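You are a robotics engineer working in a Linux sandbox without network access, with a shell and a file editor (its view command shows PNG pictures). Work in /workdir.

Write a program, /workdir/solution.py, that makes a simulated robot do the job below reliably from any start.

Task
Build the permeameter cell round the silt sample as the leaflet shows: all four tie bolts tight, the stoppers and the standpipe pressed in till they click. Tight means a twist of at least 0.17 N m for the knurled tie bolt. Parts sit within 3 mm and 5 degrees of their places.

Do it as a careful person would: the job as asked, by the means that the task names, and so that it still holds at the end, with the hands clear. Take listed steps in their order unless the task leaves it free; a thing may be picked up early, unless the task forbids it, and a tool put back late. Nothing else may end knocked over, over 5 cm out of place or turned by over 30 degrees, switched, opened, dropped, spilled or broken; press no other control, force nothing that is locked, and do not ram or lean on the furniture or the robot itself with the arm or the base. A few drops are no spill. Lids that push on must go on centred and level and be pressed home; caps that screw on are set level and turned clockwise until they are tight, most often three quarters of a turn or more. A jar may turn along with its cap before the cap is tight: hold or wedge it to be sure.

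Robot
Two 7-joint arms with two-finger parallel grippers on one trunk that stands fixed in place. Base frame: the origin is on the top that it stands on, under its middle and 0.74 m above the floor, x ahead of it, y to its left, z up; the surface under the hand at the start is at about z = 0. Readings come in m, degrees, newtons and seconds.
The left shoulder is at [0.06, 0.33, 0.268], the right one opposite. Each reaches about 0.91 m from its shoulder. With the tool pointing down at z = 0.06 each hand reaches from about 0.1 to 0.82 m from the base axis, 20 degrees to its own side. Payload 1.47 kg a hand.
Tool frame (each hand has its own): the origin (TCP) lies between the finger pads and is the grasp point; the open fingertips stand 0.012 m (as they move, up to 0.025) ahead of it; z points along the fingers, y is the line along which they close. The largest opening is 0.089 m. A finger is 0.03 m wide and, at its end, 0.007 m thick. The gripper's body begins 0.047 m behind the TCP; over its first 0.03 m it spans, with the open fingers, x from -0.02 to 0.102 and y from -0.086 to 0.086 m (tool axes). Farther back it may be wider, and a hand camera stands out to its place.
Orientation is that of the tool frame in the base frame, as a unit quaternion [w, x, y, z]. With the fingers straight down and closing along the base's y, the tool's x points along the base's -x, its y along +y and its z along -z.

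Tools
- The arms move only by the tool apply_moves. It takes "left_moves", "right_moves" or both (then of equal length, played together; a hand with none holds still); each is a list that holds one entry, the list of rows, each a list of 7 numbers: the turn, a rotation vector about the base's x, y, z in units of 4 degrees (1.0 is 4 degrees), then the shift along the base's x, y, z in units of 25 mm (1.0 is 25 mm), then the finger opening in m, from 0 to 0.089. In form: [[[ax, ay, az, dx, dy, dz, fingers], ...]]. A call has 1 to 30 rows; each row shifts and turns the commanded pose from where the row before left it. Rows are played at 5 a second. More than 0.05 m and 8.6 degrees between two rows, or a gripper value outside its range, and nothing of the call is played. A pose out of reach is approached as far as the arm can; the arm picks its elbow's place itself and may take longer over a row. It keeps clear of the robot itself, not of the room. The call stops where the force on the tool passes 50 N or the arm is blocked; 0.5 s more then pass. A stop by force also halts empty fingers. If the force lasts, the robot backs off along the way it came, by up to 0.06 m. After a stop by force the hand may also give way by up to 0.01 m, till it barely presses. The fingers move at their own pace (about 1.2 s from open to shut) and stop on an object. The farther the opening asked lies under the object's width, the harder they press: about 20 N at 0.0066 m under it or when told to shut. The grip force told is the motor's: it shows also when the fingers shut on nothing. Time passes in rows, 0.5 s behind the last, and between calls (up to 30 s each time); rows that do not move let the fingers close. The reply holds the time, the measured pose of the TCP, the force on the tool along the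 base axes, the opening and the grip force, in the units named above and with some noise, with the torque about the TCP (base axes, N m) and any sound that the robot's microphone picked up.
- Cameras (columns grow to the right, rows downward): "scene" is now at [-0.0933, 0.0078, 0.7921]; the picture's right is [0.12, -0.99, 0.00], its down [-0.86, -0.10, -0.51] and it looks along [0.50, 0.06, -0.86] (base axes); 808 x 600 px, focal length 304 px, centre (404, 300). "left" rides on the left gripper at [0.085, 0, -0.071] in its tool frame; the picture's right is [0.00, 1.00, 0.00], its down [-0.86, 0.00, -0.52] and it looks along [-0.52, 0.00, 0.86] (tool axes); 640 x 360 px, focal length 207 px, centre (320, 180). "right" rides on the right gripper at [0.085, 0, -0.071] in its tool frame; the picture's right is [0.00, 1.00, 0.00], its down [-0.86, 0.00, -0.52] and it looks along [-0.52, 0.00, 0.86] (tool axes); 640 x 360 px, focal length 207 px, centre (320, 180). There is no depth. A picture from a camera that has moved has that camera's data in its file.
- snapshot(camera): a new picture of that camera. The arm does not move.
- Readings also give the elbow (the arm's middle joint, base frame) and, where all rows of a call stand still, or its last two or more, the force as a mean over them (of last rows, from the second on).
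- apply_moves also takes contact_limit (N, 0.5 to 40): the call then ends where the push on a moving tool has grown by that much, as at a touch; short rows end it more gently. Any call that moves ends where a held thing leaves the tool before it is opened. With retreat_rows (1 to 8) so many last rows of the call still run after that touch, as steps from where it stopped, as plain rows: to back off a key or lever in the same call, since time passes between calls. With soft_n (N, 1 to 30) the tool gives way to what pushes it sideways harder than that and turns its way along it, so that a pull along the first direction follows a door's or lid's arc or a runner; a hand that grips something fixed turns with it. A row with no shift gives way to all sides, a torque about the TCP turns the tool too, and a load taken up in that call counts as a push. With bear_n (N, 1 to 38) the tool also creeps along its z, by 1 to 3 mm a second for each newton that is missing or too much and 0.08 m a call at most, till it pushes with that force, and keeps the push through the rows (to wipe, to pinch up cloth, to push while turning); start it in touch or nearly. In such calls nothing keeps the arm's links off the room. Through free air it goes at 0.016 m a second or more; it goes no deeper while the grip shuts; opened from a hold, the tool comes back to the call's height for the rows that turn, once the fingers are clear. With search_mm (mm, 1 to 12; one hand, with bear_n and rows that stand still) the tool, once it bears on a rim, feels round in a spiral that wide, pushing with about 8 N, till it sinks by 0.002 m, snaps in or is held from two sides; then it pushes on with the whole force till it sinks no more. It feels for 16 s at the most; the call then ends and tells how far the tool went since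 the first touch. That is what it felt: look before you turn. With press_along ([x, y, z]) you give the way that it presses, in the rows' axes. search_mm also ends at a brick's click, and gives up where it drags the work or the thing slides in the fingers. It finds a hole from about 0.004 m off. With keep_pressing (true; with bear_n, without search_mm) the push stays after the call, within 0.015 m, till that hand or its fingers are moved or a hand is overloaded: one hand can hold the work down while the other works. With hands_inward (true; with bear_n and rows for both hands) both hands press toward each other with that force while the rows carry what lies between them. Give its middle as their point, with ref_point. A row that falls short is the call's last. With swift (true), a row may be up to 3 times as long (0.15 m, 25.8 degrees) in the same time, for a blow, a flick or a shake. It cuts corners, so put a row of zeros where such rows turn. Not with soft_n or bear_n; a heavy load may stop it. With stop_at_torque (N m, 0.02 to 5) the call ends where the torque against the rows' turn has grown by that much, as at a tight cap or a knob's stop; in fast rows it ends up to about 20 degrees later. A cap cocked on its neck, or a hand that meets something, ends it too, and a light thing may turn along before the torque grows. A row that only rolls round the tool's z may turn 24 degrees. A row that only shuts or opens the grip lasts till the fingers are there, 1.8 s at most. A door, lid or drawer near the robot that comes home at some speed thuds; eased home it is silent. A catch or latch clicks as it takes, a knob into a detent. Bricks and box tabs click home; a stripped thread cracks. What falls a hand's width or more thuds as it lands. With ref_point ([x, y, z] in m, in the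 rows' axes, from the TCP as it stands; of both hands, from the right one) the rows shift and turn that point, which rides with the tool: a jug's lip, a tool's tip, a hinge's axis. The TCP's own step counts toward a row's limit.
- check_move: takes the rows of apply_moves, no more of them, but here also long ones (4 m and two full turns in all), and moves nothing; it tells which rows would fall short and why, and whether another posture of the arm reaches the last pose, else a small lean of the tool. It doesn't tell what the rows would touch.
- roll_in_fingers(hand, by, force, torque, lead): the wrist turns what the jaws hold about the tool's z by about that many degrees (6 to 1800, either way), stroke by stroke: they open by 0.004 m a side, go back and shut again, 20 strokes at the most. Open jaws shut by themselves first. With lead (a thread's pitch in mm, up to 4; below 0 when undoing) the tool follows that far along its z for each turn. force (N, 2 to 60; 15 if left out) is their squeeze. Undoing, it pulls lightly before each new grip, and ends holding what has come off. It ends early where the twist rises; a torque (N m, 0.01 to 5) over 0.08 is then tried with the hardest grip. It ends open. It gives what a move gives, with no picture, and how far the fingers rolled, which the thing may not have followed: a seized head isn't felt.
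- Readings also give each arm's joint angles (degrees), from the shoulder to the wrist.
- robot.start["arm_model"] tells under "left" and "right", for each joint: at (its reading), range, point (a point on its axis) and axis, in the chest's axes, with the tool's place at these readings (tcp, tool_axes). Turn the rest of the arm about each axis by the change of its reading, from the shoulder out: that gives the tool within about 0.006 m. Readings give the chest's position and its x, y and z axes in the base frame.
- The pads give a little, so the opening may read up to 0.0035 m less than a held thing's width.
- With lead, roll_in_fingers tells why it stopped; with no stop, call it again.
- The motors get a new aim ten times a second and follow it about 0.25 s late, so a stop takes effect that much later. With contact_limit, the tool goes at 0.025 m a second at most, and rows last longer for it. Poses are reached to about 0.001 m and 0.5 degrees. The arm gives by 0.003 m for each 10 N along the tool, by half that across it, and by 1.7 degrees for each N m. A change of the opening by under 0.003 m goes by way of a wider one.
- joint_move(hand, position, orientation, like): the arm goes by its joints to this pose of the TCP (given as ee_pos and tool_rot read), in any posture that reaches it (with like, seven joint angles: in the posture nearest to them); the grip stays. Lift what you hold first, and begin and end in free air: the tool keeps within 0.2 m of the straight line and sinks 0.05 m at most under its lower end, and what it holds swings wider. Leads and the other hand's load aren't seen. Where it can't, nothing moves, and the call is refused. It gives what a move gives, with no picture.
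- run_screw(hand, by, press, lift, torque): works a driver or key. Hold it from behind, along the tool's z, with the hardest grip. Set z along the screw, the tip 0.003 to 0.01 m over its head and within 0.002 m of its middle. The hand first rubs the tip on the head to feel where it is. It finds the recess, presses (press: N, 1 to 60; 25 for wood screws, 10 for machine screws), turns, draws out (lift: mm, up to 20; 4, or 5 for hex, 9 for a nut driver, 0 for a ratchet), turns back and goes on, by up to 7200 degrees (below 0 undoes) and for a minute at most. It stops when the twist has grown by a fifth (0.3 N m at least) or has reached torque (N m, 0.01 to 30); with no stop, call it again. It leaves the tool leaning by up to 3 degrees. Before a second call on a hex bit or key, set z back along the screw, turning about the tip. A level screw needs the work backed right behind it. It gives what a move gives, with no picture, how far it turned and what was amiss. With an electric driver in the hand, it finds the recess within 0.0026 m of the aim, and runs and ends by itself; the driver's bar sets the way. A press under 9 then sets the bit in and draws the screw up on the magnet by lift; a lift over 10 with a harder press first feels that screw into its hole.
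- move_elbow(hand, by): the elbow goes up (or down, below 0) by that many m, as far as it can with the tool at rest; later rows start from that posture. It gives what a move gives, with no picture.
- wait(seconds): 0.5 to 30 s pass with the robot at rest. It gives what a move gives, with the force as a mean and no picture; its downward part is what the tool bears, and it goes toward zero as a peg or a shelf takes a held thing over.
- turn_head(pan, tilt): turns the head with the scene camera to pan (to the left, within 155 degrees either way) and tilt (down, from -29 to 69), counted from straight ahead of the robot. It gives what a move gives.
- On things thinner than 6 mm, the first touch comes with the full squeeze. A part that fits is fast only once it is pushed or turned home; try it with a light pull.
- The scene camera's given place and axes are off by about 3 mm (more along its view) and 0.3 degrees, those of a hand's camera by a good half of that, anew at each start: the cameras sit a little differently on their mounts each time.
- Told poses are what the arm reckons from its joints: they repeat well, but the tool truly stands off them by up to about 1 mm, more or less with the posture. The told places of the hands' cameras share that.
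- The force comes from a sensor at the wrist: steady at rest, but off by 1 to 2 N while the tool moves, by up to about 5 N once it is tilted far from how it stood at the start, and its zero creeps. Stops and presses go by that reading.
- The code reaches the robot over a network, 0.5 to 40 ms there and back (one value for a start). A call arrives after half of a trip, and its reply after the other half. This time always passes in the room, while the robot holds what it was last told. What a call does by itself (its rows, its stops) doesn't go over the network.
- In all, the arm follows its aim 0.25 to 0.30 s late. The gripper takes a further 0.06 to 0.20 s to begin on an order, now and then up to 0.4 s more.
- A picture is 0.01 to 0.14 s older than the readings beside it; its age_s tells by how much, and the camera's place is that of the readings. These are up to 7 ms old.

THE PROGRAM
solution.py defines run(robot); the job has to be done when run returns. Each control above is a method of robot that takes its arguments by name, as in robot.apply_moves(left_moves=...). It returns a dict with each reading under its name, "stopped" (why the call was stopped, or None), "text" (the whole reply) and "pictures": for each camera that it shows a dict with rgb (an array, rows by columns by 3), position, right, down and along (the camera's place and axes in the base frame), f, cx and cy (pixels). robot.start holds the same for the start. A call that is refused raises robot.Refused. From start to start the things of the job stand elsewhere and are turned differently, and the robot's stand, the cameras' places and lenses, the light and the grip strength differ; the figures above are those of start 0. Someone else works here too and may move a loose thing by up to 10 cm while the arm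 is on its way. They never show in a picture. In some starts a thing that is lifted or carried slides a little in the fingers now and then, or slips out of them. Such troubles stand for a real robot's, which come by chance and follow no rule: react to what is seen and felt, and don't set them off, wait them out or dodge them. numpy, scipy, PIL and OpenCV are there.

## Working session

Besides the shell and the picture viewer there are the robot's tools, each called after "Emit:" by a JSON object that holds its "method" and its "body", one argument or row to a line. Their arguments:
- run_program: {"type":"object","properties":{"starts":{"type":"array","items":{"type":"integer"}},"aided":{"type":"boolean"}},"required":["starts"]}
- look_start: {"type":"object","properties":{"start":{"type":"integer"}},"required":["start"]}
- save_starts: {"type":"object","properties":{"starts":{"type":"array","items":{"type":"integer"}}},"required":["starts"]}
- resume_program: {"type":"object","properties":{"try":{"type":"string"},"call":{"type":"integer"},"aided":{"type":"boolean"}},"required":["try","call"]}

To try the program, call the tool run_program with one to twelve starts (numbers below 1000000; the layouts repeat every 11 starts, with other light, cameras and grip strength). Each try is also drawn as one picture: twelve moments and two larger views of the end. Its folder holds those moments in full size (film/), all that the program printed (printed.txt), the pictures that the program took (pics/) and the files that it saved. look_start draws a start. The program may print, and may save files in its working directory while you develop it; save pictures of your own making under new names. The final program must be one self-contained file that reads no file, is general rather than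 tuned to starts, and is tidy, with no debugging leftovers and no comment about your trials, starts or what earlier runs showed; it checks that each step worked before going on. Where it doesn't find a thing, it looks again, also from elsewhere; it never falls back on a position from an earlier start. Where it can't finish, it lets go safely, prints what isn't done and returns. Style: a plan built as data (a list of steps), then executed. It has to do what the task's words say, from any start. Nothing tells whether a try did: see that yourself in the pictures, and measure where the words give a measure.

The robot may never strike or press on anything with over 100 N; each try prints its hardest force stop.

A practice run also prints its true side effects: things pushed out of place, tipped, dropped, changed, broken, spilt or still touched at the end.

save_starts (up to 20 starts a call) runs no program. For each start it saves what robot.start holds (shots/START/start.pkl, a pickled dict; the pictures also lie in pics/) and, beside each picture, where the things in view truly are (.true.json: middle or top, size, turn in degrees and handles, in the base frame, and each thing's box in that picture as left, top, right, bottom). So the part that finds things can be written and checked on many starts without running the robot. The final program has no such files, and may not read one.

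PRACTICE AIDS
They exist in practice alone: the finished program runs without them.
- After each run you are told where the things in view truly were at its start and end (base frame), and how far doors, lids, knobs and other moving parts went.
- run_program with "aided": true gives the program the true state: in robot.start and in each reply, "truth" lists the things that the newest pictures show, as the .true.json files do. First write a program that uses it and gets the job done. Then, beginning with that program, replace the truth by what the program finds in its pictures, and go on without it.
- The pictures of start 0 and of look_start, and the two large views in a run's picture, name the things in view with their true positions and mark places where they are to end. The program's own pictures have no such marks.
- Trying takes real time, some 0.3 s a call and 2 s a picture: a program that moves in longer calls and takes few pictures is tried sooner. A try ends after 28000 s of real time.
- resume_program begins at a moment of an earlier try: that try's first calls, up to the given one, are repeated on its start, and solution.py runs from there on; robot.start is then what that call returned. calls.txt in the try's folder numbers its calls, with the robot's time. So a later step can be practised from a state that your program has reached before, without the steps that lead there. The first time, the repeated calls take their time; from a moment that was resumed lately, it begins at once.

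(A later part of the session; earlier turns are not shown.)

Emit:
{"method": "run_program", "body": {
  "starts": [3010,3011,3012,3013,3014,3015],
  "aided": true
}}

```text
start 3010: the program ran to its end; ended at 735 s after 389 calls; force stops 0; side effects: none; picture: runs/030_start3010/film.png
truly, at the start (base frame, m): permeameter base middle [0.428, -0.027, 0.017], turned 72.0 degrees; porous stone middle [0.588, -0.284, 0.011], turned 86.0 degrees; rubber gasket middle [0.51, -0.278, 0.015], turned 86.0 degrees; sample ring middle [0.428, -0.273, 0.032], turned 86.0 degrees; porous stone middle [0.581, -0.387, 0.011], turned 86.0 degrees; rubber gasket middle [0.503, -0.382, 0.015], turned 86.0 degrees; cell spring middle [0.421, -0.376, 0.021], turned 86.0 degrees; cell collar middle [0.347, -0.319, 0.026], turned 86.0 degrees; cell head plate middle [0.571, 0.245, 0.023], turned 86.0 degrees; bolt bush middle [0.475, 0.171, 0.013], turned 86.0 degrees; bolt bush middle [0.479, 0.225, 0.013], turned 86.0 degrees; bolt bush middle [0.483, 0.278, 0.013], turned 86.0 degrees; bolt bush middle [0.487, 0.332, 0.013], turned 86.0 degrees; knurled tie bolt middle [0.341, 0.181, 0.078], turned 86.0 degrees; knurled tie bolt middle [0.345, 0.235, 0.078], turned 86.0 degrees; knurled tie bolt middle [0.35, 0.289, 0.078], turned 86.0 degrees
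truly, at the end (base frame, m): permeameter base middle [0.428, -0.027, 0.017], turned 72.0 degrees; rubber gasket middle [0.425, -0.037, 0.028], turned 54.0 degrees; sample ring middle [0.424, -0.037, 0.058], turned -108.0 degrees; porous stone middle [0.424, -0.037, 0.088], turned 86.0 degrees; rubber gasket middle [0.425, -0.037, 0.089], turned 21.0 degrees; cell collar middle [0.424, -0.036, 0.113], turned -101.0 degrees; cell head plate middle [0.424, -0.036, 0.149], turned 72.0 degrees; bolt bush middle [0.475, 0.171, 0.013], turned 86.0 degrees; bolt bush middle [0.479, 0.225, 0.013], turned 86.0 degrees; bolt bush middle [0.483, 0.278, 0.013], turned 86.0 degrees; bolt bush middle [0.487, 0.332, 0.013], turned 86.0 degrees; knurled tie bolt middle [0.341, 0.181, 0.078], turned 86.0 degrees; knurled tie bolt middle [0.345, 0.235, 0.078], turned 86.0 degrees; knurled tie bolt middle [0.35, 0.289, 0.078], turned 86.0 degrees; knurled tie bolt middle [0.354, 0.342, 0.078], turned 86.0 degrees; bleed stopper middle [0.417, 0.196, 0.021], turned 86.0 degrees
lay the lower stone: forced drop
stand the sample ring: forced drop
lay the upper stone: forced drop
put on the upper gasket: forced drop
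put on the upper gasket: the rubber gasket is not on its seat
stand the spring: the cell spring is not where it was
put on the collar: forced drop
put on the collar: the cell collar is not on its seat
The cell is built.

start 3011: the program ran to its end; ended at 772 s after 408 calls; force stops 0; side effects: none; picture: runs/030_start3011/film.png
truly, at the start (base frame, m): permeameter base middle [0.453, -0.074, 0.017], turned 71.0 degrees; porous stone middle [0.588, -0.299, 0.011], turned 91.0 degrees; rubber gasket middle [0.51, -0.301, 0.015], turned 91.0 degrees; sample ring middle [0.428, -0.303, 0.032], turned 91.0 degrees; porous stone middle [0.591, -0.403, 0.011], turned 91.0 degrees; rubber gasket middle [0.513, -0.405, 0.015], turned 91.0 degrees; cell spring middle [0.431, -0.407, 0.021], turned 91.0 degrees; cell collar middle [0.352, -0.357, 0.026], turned 91.0 degrees; cell head plate middle [0.575, 0.265, 0.023], turned 89.0 degrees; bolt bush middle [0.483, 0.186, 0.013], turned 89.0 degrees; bolt bush middle [0.484, 0.24, 0.013], turned 89.0 degrees; bolt bush middle [0.485, 0.294, 0.013], turned 89.0 degrees; bolt bush middle [0.487, 0.348, 0.013], turned 89.0 degrees; knurled tie bolt middle [0.349, 0.189, 0.078], turned 89.0 degrees; knurled tie bolt middle [0.35, 0.243, 0.078], turned 89.0 degrees; knurled tie bolt middle [0.351, 0.297, 0.078], turned 89.0 degrees
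truly, at the end (base frame, m): permeameter base middle [0.453, -0.074, 0.017], turned 71.0 degrees; porous stone middle [0.45, -0.084, 0.088], turned 154.0 degrees; rubber gasket middle [0.45, -0.083, 0.089], turned 94.0 degrees; sample ring middle [0.449, -0.084, 0.058], turned 92.0 degrees; rubber gasket middle [0.45, -0.084, 0.028], turned 58.0 degrees; cell collar middle [0.449, -0.085, 0.113], turned 92.0 degrees; cell head plate middle [0.45, -0.084, 0.149], turned 71.0 degrees; bolt bush middle [0.483, 0.186, 0.013], turned 89.0 degrees; bolt bush middle [0.484, 0.24, 0.013], turned 89.0 degrees; bolt bush middle [0.485, 0.294, 0.013], turned 89.0 degrees; bolt bush middle [0.487, 0.348, 0.013], turned 89.0 degrees; knurled tie bolt middle [0.349, 0.189, 0.078], turned 89.0 degrees; knurled tie bolt middle [0.35, 0.243, 0.078], turned 89.0 degrees; knurled tie bolt middle [0.351, 0.297, 0.078], turned 89.0 degrees; knurled tie bolt middle [0.353, 0.351, 0.078], turned 89.0 degrees; bleed stopper middle [0.423, 0.208, 0.021], turned 89.0 degrees
lay the lower stone: forced drop
put on the lower gasket: forced drop
stand the sample ring: forced drop
put on the upper gasket: forced drop
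put on the upper gasket: the rubber gasket is not on its seat
put on the upper gasket: the right hand did not arrive (stopped in row 3 (right hand): the held thing left the tool; the commanded pose is now the measured one)
The cell is built.

start 3012: the program ran to its end; ended at 672 s after 389 calls; force stops 0; side effects: none; picture: runs/030_start3012/film.png
truly, at the start (base frame, m): permeameter base middle [0.415, -0.042, 0.017], turned 72.0 degrees; porous stone middle [0.586, -0.263, 0.011], turned 93.0 degrees; rubber gasket middle [0.508, -0.267, 0.015], turned 93.0 degrees; sample ring middle [0.426, -0.271, 0.032], turned 93.0 degrees; porous stone middle [0.591, -0.367, 0.011], turned 93.0 degrees; rubber gasket middle [0.513, -0.371, 0.015], turned 93.0 degrees; cell spring middle [0.431, -0.375, 0.021], turned 93.0 degrees; cell collar middle [0.35, -0.326, 0.026], turned 93.0 degrees; cell head plate middle [0.57, 0.205, 0.023], turned 90.0 degrees; bolt bush middle [0.481, 0.124, 0.013], turned 90.0 degrees; bolt bush middle [0.48, 0.178, 0.013], turned 90.0 degrees; bolt bush middle [0.48, 0.232, 0.013], turned 90.0 degrees; bolt bush middle [0.48, 0.286, 0.013], turned 90.0 degrees; knurled tie bolt middle [0.347, 0.123, 0.078], turned 90.0 degrees; knurled tie bolt middle [0.346, 0.177, 0.078], turned 90.0 degrees; knurled tie bolt middle [0.346, 0.231, 0.078], turned 90.0 degrees
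truly, at the end (base frame, m): permeameter base middle [0.415, -0.042, 0.017], turned 72.0 degrees; rubber gasket middle [0.411, -0.052, 0.028], turned 58.0 degrees; sample ring middle [0.411, -0.051, 0.058], turned 20.0 degrees; porous stone middle [0.412, -0.051, 0.088], turned -67.0 degrees; rubber gasket middle [0.412, -0.051, 0.089], turned -48.0 degrees; cell collar middle [0.412, -0.052, 0.113], turned 92.0 degrees; cell head plate middle [0.412, -0.051, 0.149], turned 72.0 degrees; bolt bush middle [0.481, 0.124, 0.013], turned 90.0 degrees; bolt bush middle [0.48, 0.178, 0.013], turned 90.0 degrees; bolt bush middle [0.48, 0.232, 0.013], turned 90.0 degrees; bolt bush middle [0.48, 0.286, 0.013], turned 90.0 degrees; knurled tie bolt middle [0.347, 0.123, 0.078], turned 90.0 degrees; knurled tie bolt middle [0.346, 0.177, 0.078], turned 90.0 degrees; knurled tie bolt middle [0.346, 0.231, 0.078], turned 90.0 degrees; knurled tie bolt middle [0.346, 0.285, 0.078], turned 90.0 degrees; bleed stopper middle [0.42, 0.204, 0.021], turned 90.0 degrees
lay the lower stone: forced drop
lay the lower stone: the porous stone is not on its seat
stand the sample ring: forced drop
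lay the upper stone: forced drop
lay the upper stone: the right hand did not arrive (stopped in row 11 (right hand): the held thing left the tool; the commanded pose is now the measured one)
put on the upper gasket: forced drop
The cell is built.

start 3013: the program ran to its end; ended at 481 s after 298 calls; force stops 0; side effects: none; picture: runs/030_start3013/film.png
truly, at the start (base frame, m): permeameter base middle [0.444, 0.059, 0.017], turned 83.0 degrees; porous stone middle [0.582, -0.184, 0.011], turned 91.0 degrees; rubber gasket middle [0.504, -0.185, 0.015], turned 91.0 degrees; sample ring middle [0.422, -0.187, 0.032], turned 91.0 degrees; porous stone middle [0.584, -0.288, 0.011], turned 91.0 degrees; rubber gasket middle [0.506, -0.289, 0.015], turned 91.0 degrees; cell spring middle [0.424, -0.291, 0.021], turned 91.0 degrees; cell collar middle [0.345, -0.241, 0.026], turned 91.0 degrees; cell head plate middle [0.557, 0.337, 0.023], turned 90.0 degrees; bolt bush middle [0.467, 0.255, 0.013], turned 90.0 degrees; bolt bush middle [0.467, 0.309, 0.013], turned 90.0 degrees; bolt bush middle [0.467, 0.363, 0.013], turned 90.0 degrees; bolt bush middle [0.467, 0.417, 0.013], turned 90.0 degrees; knurled tie bolt middle [0.333, 0.255, 0.078], turned 90.0 degrees; knurled tie bolt middle [0.333, 0.309, 0.078], turned 90.0 degrees; knurled tie bolt middle [0.333, 0.363, 0.078], turned 90.0 degrees
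truly, at the end (base frame, m): permeameter base middle [0.444, 0.059, 0.017], turned 83.0 degrees; rubber gasket middle [0.443, 0.049, 0.028], turned -9.0 degrees; sample ring middle [0.443, 0.049, 0.058], turned 55.0 degrees; porous stone middle [0.443, 0.049, 0.088], turned 91.0 degrees; rubber gasket middle [0.443, 0.049, 0.089], turned 4.0 degrees; cell collar middle [0.443, 0.048, 0.113], turned 91.0 degrees; cell head plate middle [0.443, 0.048, 0.149], turned 83.0 degrees; bolt bush middle [0.467, 0.255, 0.013], turned 90.0 degrees; bolt bush middle [0.467, 0.309, 0.013], turned 90.0 degrees; bolt bush middle [0.467, 0.363, 0.013], turned 90.0 degrees; bolt bush middle [0.467, 0.417, 0.013], turned 90.0 degrees; knurled tie bolt middle [0.333, 0.255, 0.078], turned 90.0 degrees; knurled tie bolt middle [0.333, 0.309, 0.078], turned 90.0 degrees; knurled tie bolt middle [0.333, 0.363, 0.078], turned 90.0 degrees; knurled tie bolt middle [0.333, 0.417, 0.078], turned 90.0 degrees; bleed stopper middle [0.407, 0.336, 0.021], turned 90.0 degrees
stand the sample ring: forced drop
stand the spring: forced drop
stand the spring: the cell spring is not on its seat
The cell is built.

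start 3014: the program ran to its end; ended at 1535 s after 728 calls; force stops 0; side effects: none; picture: runs/030_start3014/film.png
truly, at the start (base frame, m): permeameter base middle [0.477, -0.078, 0.017], turned 107.0 degrees; porous stone middle [0.592, -0.291, 0.011], turned 85.0 degrees; rubber gasket middle [0.514, -0.285, 0.015], turned 85.0 degrees; sample ring middle [0.433, -0.278, 0.032], turned 85.0 degrees; porous stone middle [0.584, -0.395, 0.011], turned 85.0 degrees; rubber gasket middle [0.506, -0.389, 0.015], turned 85.0 degrees; cell spring middle [0.424, -0.382, 0.021], turned 85.0 degrees; cell collar middle [0.351, -0.324, 0.026], turned 85.0 degrees; cell head plate middle [0.583, 0.177, 0.023], turned 90.0 degrees; bolt bush middle [0.493, 0.096, 0.013], turned 90.0 degrees; bolt bush middle [0.493, 0.15, 0.013], turned 90.0 degrees; bolt bush middle [0.493, 0.204, 0.013], turned 90.0 degrees; bolt bush middle [0.493, 0.258, 0.013], turned 90.0 degrees; knurled tie bolt middle [0.359, 0.097, 0.078], turned 90.0 degrees; knurled tie bolt middle [0.359, 0.151, 0.078], turned 90.0 degrees; knurled tie bolt middle [0.359, 0.205, 0.078], turned 90.0 degrees
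truly, at the end (base frame, m): permeameter base middle [0.477, -0.078, 0.017], turned 107.0 degrees; porous stone middle [0.479, -0.086, 0.088], turned 32.0 degrees; rubber gasket middle [0.479, -0.086, 0.089], turned -72.0 degrees; sample ring middle [0.479, -0.087, 0.058], turned 107.0 degrees; rubber gasket middle [0.48, -0.088, 0.028], turned -61.0 degrees; cell spring middle [0.48, -0.088, 0.112], turned -180.0 degrees; cell collar middle [0.287, -0.137, 0.029], turned 178.0 degrees; cell head plate middle [0.583, 0.177, 0.023], turned 90.0 degrees; bolt bush middle [0.493, 0.096, 0.013], turned 90.0 degrees; bolt bush middle [0.492, 0.151, 0.013], turned 90.0 degrees; bolt bush middle [0.492, 0.204, 0.013], turned 88.0 degrees; bolt bush middle [0.493, 0.258, 0.013], turned 90.0 degrees; knurled tie bolt middle [0.359, 0.097, 0.078], turned 90.0 degrees; knurled tie bolt middle [0.359, 0.151, 0.078], turned 90.0 degrees; knurled tie bolt middle [0.359, 0.205, 0.078], turned 90.0 degrees; knurled tie bolt middle [0.359, 0.259, 0.078], turned 90.0 degrees
lay the lower stone: forced drop
put on the lower gasket: forced drop
lay the upper stone: the fingers met something on their way round the porous stone
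lay the upper stone: the fingers met something on their way round the porous stone
lay the upper stone: the fingers met something on their way round the porous stone
lay the upper stone: the fingers met something on their way round the porous stone
lay the upper stone: forced drop
put on the upper gasket: the fingers met something on their way round the rubber gasket
put on the upper gasket: the fingers met something on their way round the rubber gasket
put on the upper gasket: the fingers met something on their way round the rubber gasket
put on the upper gasket: the fingers met something on their way round the rubber gasket
stand the spring: forced drop
put on the collar: forced drop
put on the collar: the fingers did not get the cell collar
put on the collar: the fingers did not get the cell collar
put on the collar: the fingers did not get the cell collar
put on the collar: the fingers did not get the cell collar
put on the collar: the fingers did not get the cell collar
put on the collar: the fingers did not get the cell collar
put on the collar: the fingers did not get the cell collar
Not done: put on the collar, put on the head plate, stop, set in bush 1, set in bush 2, set in bush 3, set in bush 4, put in bolt 1, start bolt 1, put in bolt 2, start bolt 2, put in bolt 3, start bolt 3, put in bolt 4, start bolt 4, snug bolt 1, snug bolt 2, snug bolt 3, snug bolt 4, draw down bolt 1, draw down bolt 2, draw down bolt 3, draw down bolt 4, tighten the bolts, press in stopper 1, press in stopper 2, press in the standpipe

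start 3015: the program ran to its end; ended at 348 s after 215 calls; force stops 0; side effects: none; picture: runs/030_start3015/film.png
truly, at the start (base frame, m): permeameter base middle [0.515, -0.032, 0.017], turned 64.0 degrees; porous stone middle [0.594, -0.262, 0.011], turned 87.0 degrees; rubber gasket middle [0.516, -0.258, 0.015], turned 87.0 degrees; sample ring middle [0.434, -0.254, 0.032], turned 87.0 degrees; porous stone middle [0.589, -0.366, 0.011], turned 87.0 degrees; rubber gasket middle [0.511, -0.362, 0.015], turned 87.0 degrees; cell spring middle [0.429, -0.358, 0.021], turned 87.0 degrees; cell collar middle [0.354, -0.302, 0.026], turned 87.0 degrees; cell head plate middle [0.575, 0.238, 0.023], turned 88.0 degrees; bolt bush middle [0.483, 0.16, 0.013], turned 88.0 degrees; bolt bush middle [0.485, 0.214, 0.013], turned 88.0 degrees; bolt bush middle [0.486, 0.268, 0.013], turned 88.0 degrees; bolt bush middle [0.488, 0.322, 0.013], turned 88.0 degrees; knurled tie bolt middle [0.349, 0.164, 0.078], turned 88.0 degrees; knurled tie bolt middle [0.351, 0.218, 0.078], turned 88.0 degrees; knurled tie bolt middle [0.352, 0.272, 0.078], turned 88.0 degrees
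truly, at the end (base frame, m): permeameter base middle [0.515, -0.032, 0.017], turned 64.0 degrees; rubber gasket middle [0.511, -0.041, 0.028], turned 52.0 degrees; sample ring middle [0.51, -0.041, 0.058], turned 61.0 degrees; rubber gasket middle [0.51, -0.041, 0.089], turned 8.0 degrees; cell collar middle [0.51, -0.041, 0.113], turned 87.0 degrees; cell head plate middle [0.511, -0.042, 0.149], turned 64.0 degrees; bolt bush middle [0.483, 0.16, 0.013], turned 88.0 degrees; bolt bush middle [0.485, 0.214, 0.013], turned 88.0 degrees; bolt bush middle [0.486, 0.268, 0.013], turned 88.0 degrees; bolt bush middle [0.488, 0.322, 0.013], turned 88.0 degrees; knurled tie bolt middle [0.349, 0.164, 0.078], turned 88.0 degrees; knurled tie bolt middle [0.351, 0.218, 0.078], turned 88.0 degrees; knurled tie bolt middle [0.352, 0.272, 0.078], turned 88.0 degrees; knurled tie bolt middle [0.354, 0.326, 0.078], turned 88.0 degrees; bleed stopper middle [0.423, 0.183, 0.021], turned 88.0 degrees; bleed stopper middle [0.425, 0.243, 0.021], turned 88.0 degrees
stand the sample ring: forced drop
The cell is built.
```

```bash
cd /workdir/runs; grep -n "#" 030_start3014/trace.txt | cut -c1-260 | awk 'NR>25' | head -150
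```

```text
72:   # taken [ -0.23  -0.   -25.9    0.01  -0.     0.14] 43.2 shown -0.4
75:   # FORCED DROP porous stone 5
76:   # TROUBLE forced drop
80:   # STEP lay the lower stone
87:   # look for porous stone [ 527.47 -172.47] [(np.float32(0.71), array([ 541.08, -191.49,    8.3 ]), 5), (np.float32(0.7), array([ 541.24, -191.84,    8.47]), 26), (np.float32(0.7), array([ 540.96, -191.72,    8.12]), 13), (np.float32(0.7), array([ 541.16, 
94:   # pinned porous stone [(np.float32(0.68), array([ 540.27, -190.97,    6.86]), 4), (np.float32(0.67), array([ 540.45, -190.78,    7.26]), 9), (np.float32(0.67), array([ 540.09, -191.45,    7.64]), 8)]
95:   # levelled [np.float32(0.6821479), np.float32(0.6805637)] 0 [ 540.14 -190.5    13.34] 4.26223182174361
100:   # close look porous stone 0.75 [ 584.13 -394.47    4.      0.  ] 0.8 (array([ 584.86, -394.79,   29.94, -172.5 ,    0.  ,    0.  ]), np.float64(0.025))
106:   # taken [  0.17  -0.   -26.4   -0.1    0.    -0.22] 43.2 shown -0.4
110:   # slid 0.2
111:   # cell base [479.94 -87.95   0.01 106.5 ] [-0.25  1.    0.01  0.04] 0.95 0.58
113:   # lined up [-0.33  0.04 14.1 ]
115:   # lowered True 1.6 [-0.5 -0.2  0.8]
119:   # placed porous stone [0.22 0.26 0.01 0.  ] 0.95 1.0
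120:   # STEP put on the lower gasket
125:   # close look rubber gasket 0.66 [ 514.51 -284.3    12.      0.  ] 1.1 (array([ 538.53, -286.63,   33.41,  -94.72,    0.  ,    0.  ]), np.float64(0.8027575267500987))
130:   # taken [ -0.16 -23.1  -20.87  -0.16  -0.    -0.16] 11.5 shown 0.4
133:   # FORCED DROP rubber gasket 10
134:   # TROUBLE forced drop
138:   # STEP check the stack
141:   # STEP lay the lower stone
144:   # placed porous stone [ 0.76 -0.01  0.    0.  ] 0.92 0.96
148:   # probed porous stone True 0.1
149:   # STEP put on the lower gasket
156:   # look for rubber gasket [ 496.79 -180.36] [(np.float32(0.91), array([ 493.17, -170.41,   17.7 ]), 35), (np.float32(0.91), array([ 493.13, -170.4 ,   17.55]), 35), (np.float32(0.91), array([ 493.14, -170.4 ,   17.6 ]), 35), (np.float32(0.91), array([ 49
163:   # pinned rubber gasket [(np.float32(0.85), array([ 492.71, -170.5 ,   17.92]), 35), (np.float32(0.69), array([ 491.57, -167.72,   13.91]), 28), (np.float32(0.51), array([ 490.26, -171.39,   19.22]), 39)]
164:   # levelled [np.float32(0.45310202), np.float32(0.84897715)] 12 [ 493.12 -171.89   19.95] 35.392605658134286
169:   # close look rubber gasket 0.66 [ 506.12 -388.07   12.      0.  ] 0.8 (array([ 529.97, -390.13,   33.41,  -94.72,    0.  ,    0.  ]), np.float64(0.8027575267500987))
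176:   # taken [ -0.27 -23.1  -21.4   -0.02   0.     0.  ] 11.5 shown 0.1
180:   # slid -0.1
181:   # cell base [480.23 -87.93   0.   106.57] [-0.07 -0.28  0.    0.07] 0.99 0.75
185:   # lined up [-0.32  0.37 19.22]
187:   # lowered True 12.8 [-0.1  0.2  0.5]
191:   # placed rubber gasket [ 1.02  0.22 -0.01  0.  ] 0.83 0.86
195:   # probed rubber gasket True 0.3
196:   # STEP stand the sample ring
201:   # close look sample ring 0.62 [ 432.98 -277.94    4.      0.  ] 0.9 (array([ 433.86, -278.21,   51.99, -172.5 ,    0.  ,    0.  ]), np.float64(0.025))
206:   # taken [   0.36   -0.    -48.3  -102.06    0.     -0.11] 52.699999999999996 shown -0.3
210:   # slid 0.3
211:   # cell base [479.7  -87.77   0.01 106.57] [ 0.31  0.47  0.01 -0.  ] 0.96 0.75
213:   # lined up [-0.08  0.15 32.8 ]
215:   # lowered True -0.0 [ 0.3  0.2 -3.1]
219:   # placed sample ring [ 1.73 -0.34  0.    0.  ] 0.77 1.0
220:   # STEP lay the upper stone
223:   # close look porous stone 0.66 [ 540.06 -190.79    0.      0.  ] 0.4 (array([ 540.19, -191.13,   25.94, -217.5 ,    0.  ,    0.  ]), np.float64(283.99570411422275))
228:   # TROUBLE the fingers met something on their way round the porous stone
231:   # STEP lay the upper stone
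238:   # pinned porous stone [(np.float32(0.69), array([ 540.23, -190.89,    7.06]), 5), (np.float32(0.69), array([ 540.43, -191.17,    7.57]), 8), (np.float32(0.68), array([ 540.91, -191.05,    6.87]), 22)]
239:   # levelled [np.float32(0.6888197), np.float32(0.68648463)] 0 [ 540.07 -190.39   13.53] 4.671987618874436
242:   # close look porous stone 0.62 [ 540.13 -191.27    0.      0.  ] 0.1 (array([ 540.05, -191.15,   25.94, -217.5 ,    0.  ,    0.  ]), np.float64(434.83739349256837))
248:   # TROUBLE the fingers met something on their way round the porous stone
251:   # STEP lay the upper stone
258:   # pinned porous stone [(np.float32(0.68), array([ 540.19, -191.14,    6.83]), 5), (np.float32(0.68), array([ 540.49, -191.35,    7.43]), 6), (np.float32(0.67), array([ 540.87, -191.18,    6.91]), 21)]
259:   # levelled [np.float32(0.6815488), np.float32(0.68056464)] 0 [ 540.05 -190.54   13.3 ] 5.393902045451446
262:   # close look porous stone 0.67 [ 539.72 -190.86    0.      0.  ] 0.6 (array([ 540.12, -191.32,   25.94, -217.5 ,    0.  ,    0.  ]), np.float64(587.1772984064089))
267:   # TROUBLE the fingers met something on their way round the porous stone
270:   # STEP lay the upper stone
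277:   # pinned porous stone [(np.float32(0.67), array([ 540.08, -191.14,    6.8 ]), 6), (np.float32(0.67), array([ 540.36, -191.58,    7.63]), 8), (np.float32(0.66), array([ 540.87, -191.14,    7.1 ]), 21)]
278:   # levelled [np.float32(0.6726391), np.float32(0.6699033)] 0 [ 539.78 -190.56   13.27] 5.7797435332322085
281:   # close look porous stone 0.58 [ 540.05 -191.5     0.      0.  ] 0.4 (array([ 539.9 , -191.11,   25.94,  -60.  ,    0.  ,    0.  ]), np.float64(589.4039964014195))
285:   # TROUBLE the fingers met something on their way round the porous stone
288:   # STEP lay the upper stone
296:   # pinned porous stone [(np.float32(0.69), array([ 540.2 , -190.91,    6.99]), 5), (np.float32(0.68), array([ 540.5 , -191.39,    7.97]), 7), (np.float32(0.68), array([ 541.08, -191.04,    7.11]), 23)]
297:   # levelled [np.float32(0.69383407), np.float32(0.6918835)] 0 [ 539.88 -190.38   13.46] 5.440234947318655
300:   # close look porous stone 0.66 [ 540.03 -190.93    0.      0.  ] 0.2 (array([ 540.05, -191.08,   25.94, -262.5 ,    0.  ,    0.  ]), np.float64(606.8126593104007))
307:   # taken [  0.01  -0.   -32.     0.     0.    -0.16] 44.0 shown 0.4
310:   # FORCED DROP porous stone 7
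311:   # TROUBLE forced drop
315:   # STEP check the stack
318:   # STEP stand the sample ring
321:   # placed sample ring [ 1.68 -0.36  0.    0.  ] 0.74 0.93
325:   # probed sample ring True 0.0
326:   # STEP lay the upper stone
333:   # look for porous stone [ 509.9  -139.24] [(np.float32(0.64), array([ 508.82, -142.28,   36.34]), 5), (np.float32(0.63), array([ 508.6 , -142.25,   35.85]), 8), (np.float32(0.63), array([ 508.97, -142.35,   36.93]), 12), (np.float32(0.62), array([ 508.8
340:   # pinned porous stone [(np.float32(0.6), array([ 508.44, -142.13,   35.93]), 13), (np.float32(0.6), array([ 508.45, -142.09,   35.93]), 13), (np.float32(0.59), array([ 508.56, -141.99,   35.88]), 12)]
341:   # levelled [np.float32(0.17378445), np.float32(0.5978892)] 4 [ 507.76 -143.42   42.27] 12.939159976144161
347:   # taken [ -8.41   1.46 -27.48   3.74   1.27  13.03] 44.0 shown 0.0
349:   # set right [ 433.86 -278.21] 0.0 [ 426.8  -277.81   37.2  -172.5     0.      0.  ] 0.025
361:   # pinned porous stone [(np.float32(0.86), array([ 432.71, -276.18,   10.35]), 1), (np.float32(0.86), array([ 432.91, -276.14,   10.4 ]), 2), (np.float32(0.86), array([ 432.92, -276.16,   10.39]), 2)]
362:   # levelled [np.float32(0.8565073), np.float32(0.8576271)] 4 [ 432.85 -276.26   16.85] 1.4083613486571558
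365:   # close look porous stone 0.75 [ 433.   -276.27    4.      0.  ] 0.2 (array([ 432.81, -276.13,   29.94, -172.5 ,    0.  ,    0.  ]), np.float64(0.025))
372:   # taken [ -0.34  -0.   -25.8    0.01   0.     0.11] 44.0 shown -0.4
376:   # slid 0.8
377:   # cell base [480.11 -87.86   0.   106.55] [-0.2  -0.37  0.   -0.02] 0.94 0.82
379:   # lined up [-0.03  0.1  14.2 ]
381:   # lowered True 1.9 [ 0.  -0.2  0.6]
385:   # placed porous stone [ 1.39 -0.01 -0.    0.  ] 0.79 1.0
386:   # STEP put on the upper gasket
392:   # TROUBLE the fingers met something on their way round the rubber gasket
395:   # STEP put on the upper gasket
402:   # pinned rubber gasket [(np.float32(0.9), array([ 493.11, -175.54,   15.53]), 29), (np.float32(0.89), array([ 493.21, -175.73,   15.72]), 30), (np.float32(0.58), array([ 494.64, -178.05,   22.2 ]), 16)]
403:   # levelled [np.float32(0.5415957), np.float32(0.9042637)] 12 [ 493.47 -176.71   17.71] 29.279518144911485
410:   # TROUBLE the fingers met something on their way round the rubber gasket
413:   # STEP put on the upper gasket
420:   # pinned rubber gasket [(np.float32(0.88), array([ 493.19, -175.66,   15.83]), 30), (np.float32(0.88), array([ 493.05, -175.47,   15.76]), 28), (np.float32(0.81), array([ 492.74, -174.37,   14.46]), 24)]
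421:   # levelled [np.float32(0.5264626), np.float32(0.8843344)] 12 [ 493.55 -176.86   17.99] 30.217319102203167
428:   # TROUBLE the fingers met something on their way round the rubber gasket
431:   # STEP put on the upper gasket
438:   # pinned rubber gasket [(np.float32(0.89), array([ 493.28, -175.56,   16.06]), 30), (np.float32(0.88), array([ 493.05, -175.27,   15.55]), 29), (np.float32(0.55), array([ 493.9 , -177.13,   19.52]), 12)]
439:   # levelled [np.float32(0.5105974), np.float32(0.88593394)] 12 [ 493.64 -176.77   18.22] 30.31438907996408
444:   # TROUBLE the fingers met something on their way round the rubber gasket
447:   # STEP put on the upper gasket
454:   # pinned rubber gasket [(np.float32(0.89), array([ 493.26, -175.78,   15.95]), 30), (np.float32(0.87), array([ 492.92, -175.18,   15.3 ]), 27), (np.float32(0.55), array([ 493.86, -177.52,   19.75]), 11)]
455:   # levelled [np.float32(0.51871926), np.float32(0.89249486)] 12 [ 493.62 -176.99   18.11] 30.248577741839455
460:   # taken [ -0.88 -23.4  -14.04  25.38 -12.3   27.69] 13.5 shown 0.0
462:   # set right [ 433.86 -278.21] 0.0 [ 437.11 -300.86   33.03 -172.5     0.      0.  ] 0.025
474:   # pinned rubber gasket [(np.float32(0.81), array([ 434.78, -276.87,    6.06]), 0), (np.float32(0.77), array([ 434.77, -276.6 ,    6.74]), 2), (np.float32(0.46), array([ 434.37, -273.79,   10.34]), 7)]
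475:   # levelled [np.float32(0.79556435), np.float32(0.8078396)] 4 [ 434.77 -276.86    8.56] 0.43955943381197243
478:   # close look rubber gasket 0.73 [ 435.01 -276.81    4.      0.  ] 0.2 (array([ 437.86, -299.77,   29.51, -172.5 ,    0.  ,    0.  ]), np.float64(0.025))
483:   # taken [ -0.   -23.1  -25.3    0.03   0.     0.  ] 11.2 shown -0.3
487:   # slid 0.4
488:   # cell base [480.01 -87.85   0.   106.47] [ 0.03  0.09  0.   -0.08] 1.0 0.75
490:   # lined up [ 0.19 -0.04 19.3 ]
492:   # lowered True 8.5 [ 0.4 -0.4  0.5]
496:   # placed rubber gasket [ 2.22  0.37 -0.01  0.  ] 0.77 0.86
500:   # probed rubber gasket True 0.2
501:   # STEP stand the spring
506:   # close look cell spring 0.64 [ 424.9  -381.55    4.      0.  ] 0.3 (array([ 424.93, -381.85,   36.41, -172.5 ,    0.  ,    0.  ]), np.float64(0.025))
513:   # taken [ -0.14  -0.   -31.9   -0.05   0.     0.  ] 33.300000000000004 shown -0.4
516:   # FORCED DROP cell spring 7
517:   # TROUBLE forced drop
521:   # STEP check the stack
524:   # STEP put on the upper gasket
527:   # placed rubber gasket [ 2.46  0.2  -0.01  0.  ] 0.78 1.0
531:   # probed rubber gasket True 0.1
532:   # STEP stand the spring
539:   # look for cell spring [ 458.02 -205.47] [(np.float32(0.69), array([ 494.17, -243.02,   21.19]), 89), (np.float32(0.69), array([ 494.05, -242.99,   21.08]), 90), (np.float32(0.64), array([ 491.29, -244.  ,   20.33]), 88), (np.float32(0.59), array([ 495.
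546:   # pinned cell spring [(np.float32(0.75), array([ 493.26, -243.01,   19.31]), 89), (np.float32(0.75), array([ 493.26, -243.  ,   19.28]), 89), (np.float32(0.73), array([ 493.22, -243.01,   19.15]), 90)]
547:   # levelled [np.float32(0.2509462), np.float32(0.7461698)] 0 [ 499.06 -258.98   19.7 ] 88.68465769451036
553:   # taken [  16.54    5.43  -17.61 -165.97   19.04  -86.49] 32.800000000000004 shown 0.0
555:   # set right [ 424.93 -381.85] 65.0 [ 419.17 -396.45   36.45 -105.     62.79  -16.82] 0.7
568:   # pinned cell spring [(np.float32(0.79), array([ 421.23, -388.69,   20.94]), 1), (np.float32(0.79), array([ 421.21, -388.71,   20.91]), 1), (np.float32(0.79), array([ 421.57, -389.08,   20.92]), 3)]
569:   # levelled [np.float32(0.789848), np.float32(0.7866164)] 4 [ 421.2  -388.92   37.94] 0.7644096204653601
572:   # close look cell spring 0.72 [ 421.37 -388.55    4.      0.  ] 0.2 (array([ 421.24, -388.74,   36.41, -172.5 ,    0.  ,    0.  ]), np.float64(0.025))
578:   # taken [  0.53  -0.   -32.2    0.02   0.     0.13] 33.5 shown -0.3
582:   # slid -0.3
583:   # cell base [480.05 -87.92   0.   106.52] [-0.08 -0.02  0.    0.05] 0.94 0.87
585:   # lined up [ 0.36 -0.38 25.3 ]
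587:   # lowered True -0.4 [1.5 0.3 0.4]
591:   # placed cell spring [ 0.32 -0.17  0.    0.  ] 0.45 1.0
592:   # STEP put on the collar
597:   # close look cell collar 0.7 [ 350.36 -323.93    4.      0.  ] 1.6 (array([ 351.92, -323.71,   41.23, -172.5 ,    0.  ,    0.  ]), np.float64(75.85313415285992))
602:   # taken [ -0.19  -0.   -37.7    0.07   0.    -0.11] 56.800000000000004 shown 0.2
605:   # FORCED DROP cell collar 7
606:   # TROUBLE forced drop
610:   # STEP check the stack
613:   # STEP stand the spring
616:   # placed cell spring [ 0.28  0.17 -0.    0.  ] 0.51 0.84
620:   # probed cell spring True 0.1
621:   # STEP put on the collar
```

View /workdir/runs/030_start3014/film.png

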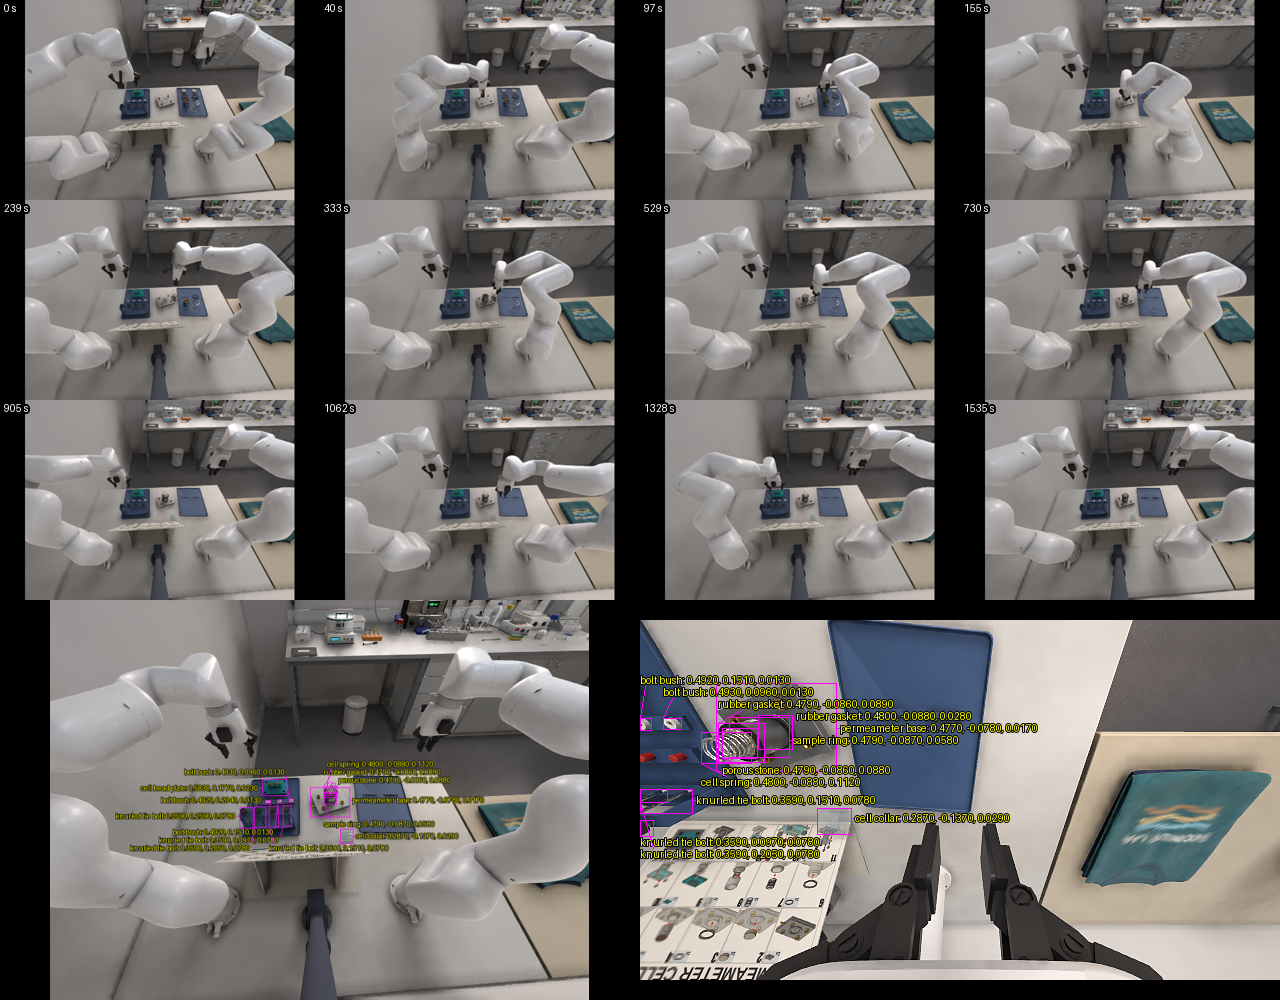

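```bash
cd /workdir/runs; awk 'NR>620' 030_start3014/trace.txt | grep "#" | sed 's/np.float32//g; s/array//g' | cut -c1-230 | head -80
```

```text
   # STEP put on the collar
   # look for cell collar [ 426.07 -186.81] [((0.58), ([ 287.34, -136.61,   28.13]), 90), ((0.47), ([ 281.66, -131.86,   25.24]), 21), ((0.44), ([ 278.77, -135.03,   33.49]), 87), ((0.44), ([ 279.83, -131.61,   24.59]), 18)]
   # pinned cell collar [((0.61), ([ 286.8 , -136.96,   27.8 ]), 90), ((0.4), ([ 295.03, -129.95,   46.23]), 86), ((0.39), ([ 291.92, -134.2 ,   34.16]), 90)]
   # pinned cell collar [((0.3), ([462.22, -26.14,  36.77]), 68), ((0.3), ([466.14, -26.83,  55.51]), 70), ((0.28), ([449.85, -22.79,  37.15]), 73)]
   #    found head plate 0.88 [583.8  178.14] 2.2
   #    found stopper 1.0 [434.36 178.14] -1.5
   #    found stopper 1.0 [434.43 118.24] -1.5
   #    found bolt bush 0.99 [494.16 259.1 ] 0.1
   #    found bolt bush 0.96 [493.87 204.94] 0.0
   #    found bolt bush 0.91 [493.8  150.93] -0.0
   #    found bolt bush 0.84 [493.76  97.05] -0.4
   #    found tie bolt 0.99 [361.3  151.86] -1.9
   #    found tie bolt 0.95 [361.79 205.72] -1.9
   #    found tie bolt 0.91 [361.47  98.4 ] -1.9
   #    found tie bolt 0.87 [361.74 259.07] -1.9
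   #    found standpipe 0.83 [433.78 238.44] 0.5
   # look for cell collar [ 470.   -367.92] [((0.44), ([ 515.42, -197.61,   28.62]), 64), ((0.41), ([ 354.94, -414.33,   26.63]), 81), ((0.39), ([ 504.9 , -208.44,   39.43]), 63), ((0.38), ([ 491.53, -197.44,   34.6 ]), 69)]
   # pinned cell collar [((0.29), ([ 525.91, -200.49,   31.96]), 70), ((0.27), ([ 514.13, -197.26,   35.51]), 73), ((0.27), ([ 509.46, -183.37,   41.84]), 72)]
   # pinned cell collar [((0.26), ([ 346.21, -419.76,   37.34]), 81), ((0.25), ([ 343.88, -424.75,   36.47]), 44), ((0.24), ([ 360.09, -405.37,   34.04]), 58)]
   # pinned cell collar [((0.3), ([ 517.  , -201.39,   32.18]), 69), ((0.3), ([ 502.31, -199.3 ,   33.3 ]), 68), ((0.27), ([ 494.58, -212.47,   65.42]), 68)]
   # look for cell collar [470.   192.08] [((0.51), ([564.94, 175.39,  26.54]), 69), ((0.5), ([390.63,  43.12,  35.58]), 69), ((0.5), ([314.  , 183.08,  38.06]), 45), ((0.49), ([481.89,  43.87,  38.42]), 70)]
   # pinned cell collar [((0.3), ([382.2 ,  33.05,  31.11]), 88), ((0.27), ([397.25,  33.49,  29.79]), 88), ((0.26), ([402.84,  42.21,  35.08]), 70)]
   # pinned cell collar [((0.43), ([318.39, 182.29,  58.17]), 62), ((0.39), ([310.87, 186.37,  45.93]), 64), ((0.39), ([316.77, 194.73,  54.18]), 64)]
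   # pinned cell collar [((0.32), ([469.77,  33.16,  27.52]), 88), ((0.31), ([485.63,  36.42,  33.73]), 88), ((0.3), ([476.56,  46.79,  49.99]), 64)]
   # look for cell collar [ 470.   -197.92] [((0.63), ([ 287.6 , -136.92,   28.13]), 90), ((0.41), ([484.49, -59.13,  61.56]), 47), ((0.4), ([476.96, -79.81,  30.71]), 17), ((0.4), ([ 296.35, -129.83,   37.63]), 69)]
   # pinned cell collar [((0.65), ([ 286.98, -137.08,   27.86]), 90), ((0.65), ([ 286.95, -137.05,   27.77]), 90), ((0.41), ([ 291.29, -135.36,   32.05]), 88)]
   # look for cell collar [470.    22.08] [((0.47), ([471.4 ,  31.73,  22.17]), 85), ((0.44), ([ 299.49, -133.35,   35.21]), 62), ((0.42), ([478.25, -18.55,  22.75]), 88), ((0.41), ([ 474.11, -153.01,   34.41]), 42)]
   # pinned cell collar [((0.36), ([484.43,  30.9 ,  27.51]), 89), ((0.33), ([458.83,  31.72,  25.8 ]), 89), ((0.31), ([482.29,  42.65,  40.08]), 66)]
   # pinned cell collar [((0.61), ([ 286.74, -136.92,   27.61]), 90), ((0.6), ([ 286.75, -136.95,   27.64]), 90), ((0.41), ([ 294.53, -131.  ,   43.37]), 87)]
   # pinned cell collar [((0.39), ([324.69, 123.33,  44.25]), 88), ((0.35), ([314.24, 139.13,  48.59]), 64), ((0.33), ([325.15, 137.68,  34.43]), 89)]
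   # look for cell collar [ 600.   -367.92] [((0.53), ([ 652.9 , -384.4 ,   28.57]), 81), ((0.52), ([ 652.17, -408.28,   28.17]), 82), ((0.52), ([ 652.43, -401.47,   29.04]), 82), ((0.51), ([ 547.4 , -204.11,   30.63]), 57)]
   # pinned cell collar [((0.42), ([ 646.3 , -383.36,   29.11]), 87), ((0.41), ([ 661.89, -388.93,   32.19]), 69), ((0.4), ([ 663.04, -377.42,   34.87]), 70)]
   # pinned cell collar [((0.44), ([ 646.4 , -410.89,   28.97]), 87), ((0.41), ([ 661.5 , -399.52,   32.13]), 68), ((0.4), ([ 661.56, -409.05,   33.48]), 67)]
   # pinned cell collar [((0.28), ([ 542.58, -191.44,   28.4 ]), 85), ((0.26), ([ 533.52, -200.39,   32.15]), 70), ((0.26), ([ 557.39, -198.67,   38.3 ]), 70)]
   # look for cell collar [600.   192.08] [((0.56), ([566.44, 178.95,  41.76]), 74), ((0.54), ([522.02, 161.83,  42.44]), 74), ((0.54), ([486.46,  44.2 ,  37.25]), 70), ((0.53), ([497.49,  43.44,  35.55]), 70)]
   # pinned cell collar [((0.54), ([564.23, 178.86,  35.89]), 75), ((0.51), ([571.3 , 178.41,  47.23]), 88), ((0.5), ([568.48, 188.6 ,  33.2 ]), 86)]
   # pinned cell collar [((0.5), ([517.07, 161.69,  44.95]), 88), ((0.5), ([516.67, 162.65,  42.31]), 87), ((0.49), ([516.94, 175.02,  47.75]), 87)]
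   # levelled [(0.13982412), (0.50244)] 4 [495.08 161.68  45.67] 88.1222344290106
   # TROUBLE the fingers did not get the cell collar
   # STEP put on the collar
   # pinned cell collar [((0.51), ([516.17, 174.59,  44.6 ]), 89), ((0.51), ([516.16, 162.27,  45.09]), 89), ((0.51), ([516.01, 165.3 ,  34.81]), 89)]
   # levelled [(0.18658388), (0.5143783)] 0 [494.18 174.63  45.14] 88.61031060223007
   # TROUBLE the fingers did not get the cell collar
   # STEP put on the collar
   # pinned cell collar [((0.51), ([515.72, 186.98,  35.56]), 90), ((0.48), ([515.79, 166.09,  36.96]), 89), ((0.48), ([515.95, 178.36,  45.64]), 89)]
   # levelled [(0.16586246), (0.5072541)] 0 [537.72 186.95  35.64] 89.79076640325064
   # TROUBLE the fingers did not get the cell collar
   # STEP put on the collar
   # pinned cell collar [((0.51), ([516.  , 181.32,  43.88]), 90), ((0.5), ([515.8 , 187.59,  29.75]), 90), ((0.49), ([515.81, 192.33,  43.72]), 89)]
   # levelled [(0.18724698), (0.51069885)] 0 [494.   181.43  43.98] 89.74284551792181
   # TROUBLE the fingers did not get the cell collar
   # STEP put on the collar
   # pinned cell collar [((0.52), ([515.97, 192.08,  45.31]), 89), ((0.49), ([516.01, 178.18,  50.03]), 89), ((0.49), ([515.71, 188.12,  31.57]), 89)]
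   # levelled [(0.13766749), (0.51520514)] 0 [493.97 192.12  45.56] 89.36166637131552
   # TROUBLE the fingers did not get the cell collar
   # STEP put on the collar
   # pinned cell collar [((0.54), ([515.93, 187.97,  35.28]), 89), ((0.48), ([516.08, 180.78,  48.89]), 90), ((0.47), ([516.45, 197.36,  44.38]), 90)]
   # levelled [(0.16704613), (0.54148024)] 0 [493.93 188.07  35.78] 88.69615245711104
   # TROUBLE the fingers did not get the cell collar
   # STEP put on the collar
   # pinned cell collar [((0.49), ([515.89, 188.03,  32.21]), 89), ((0.49), ([515.97, 196.34,  42.78]), 89), ((0.47), ([516.06, 179.73,  45.87]), 89)]
   # levelled [(0.1642588), (0.49390307)] 0 [493.89 188.05  32.54] 89.15049518323288
   # TROUBLE the fingers did not get the cell collar
   # STEP withdraw
```

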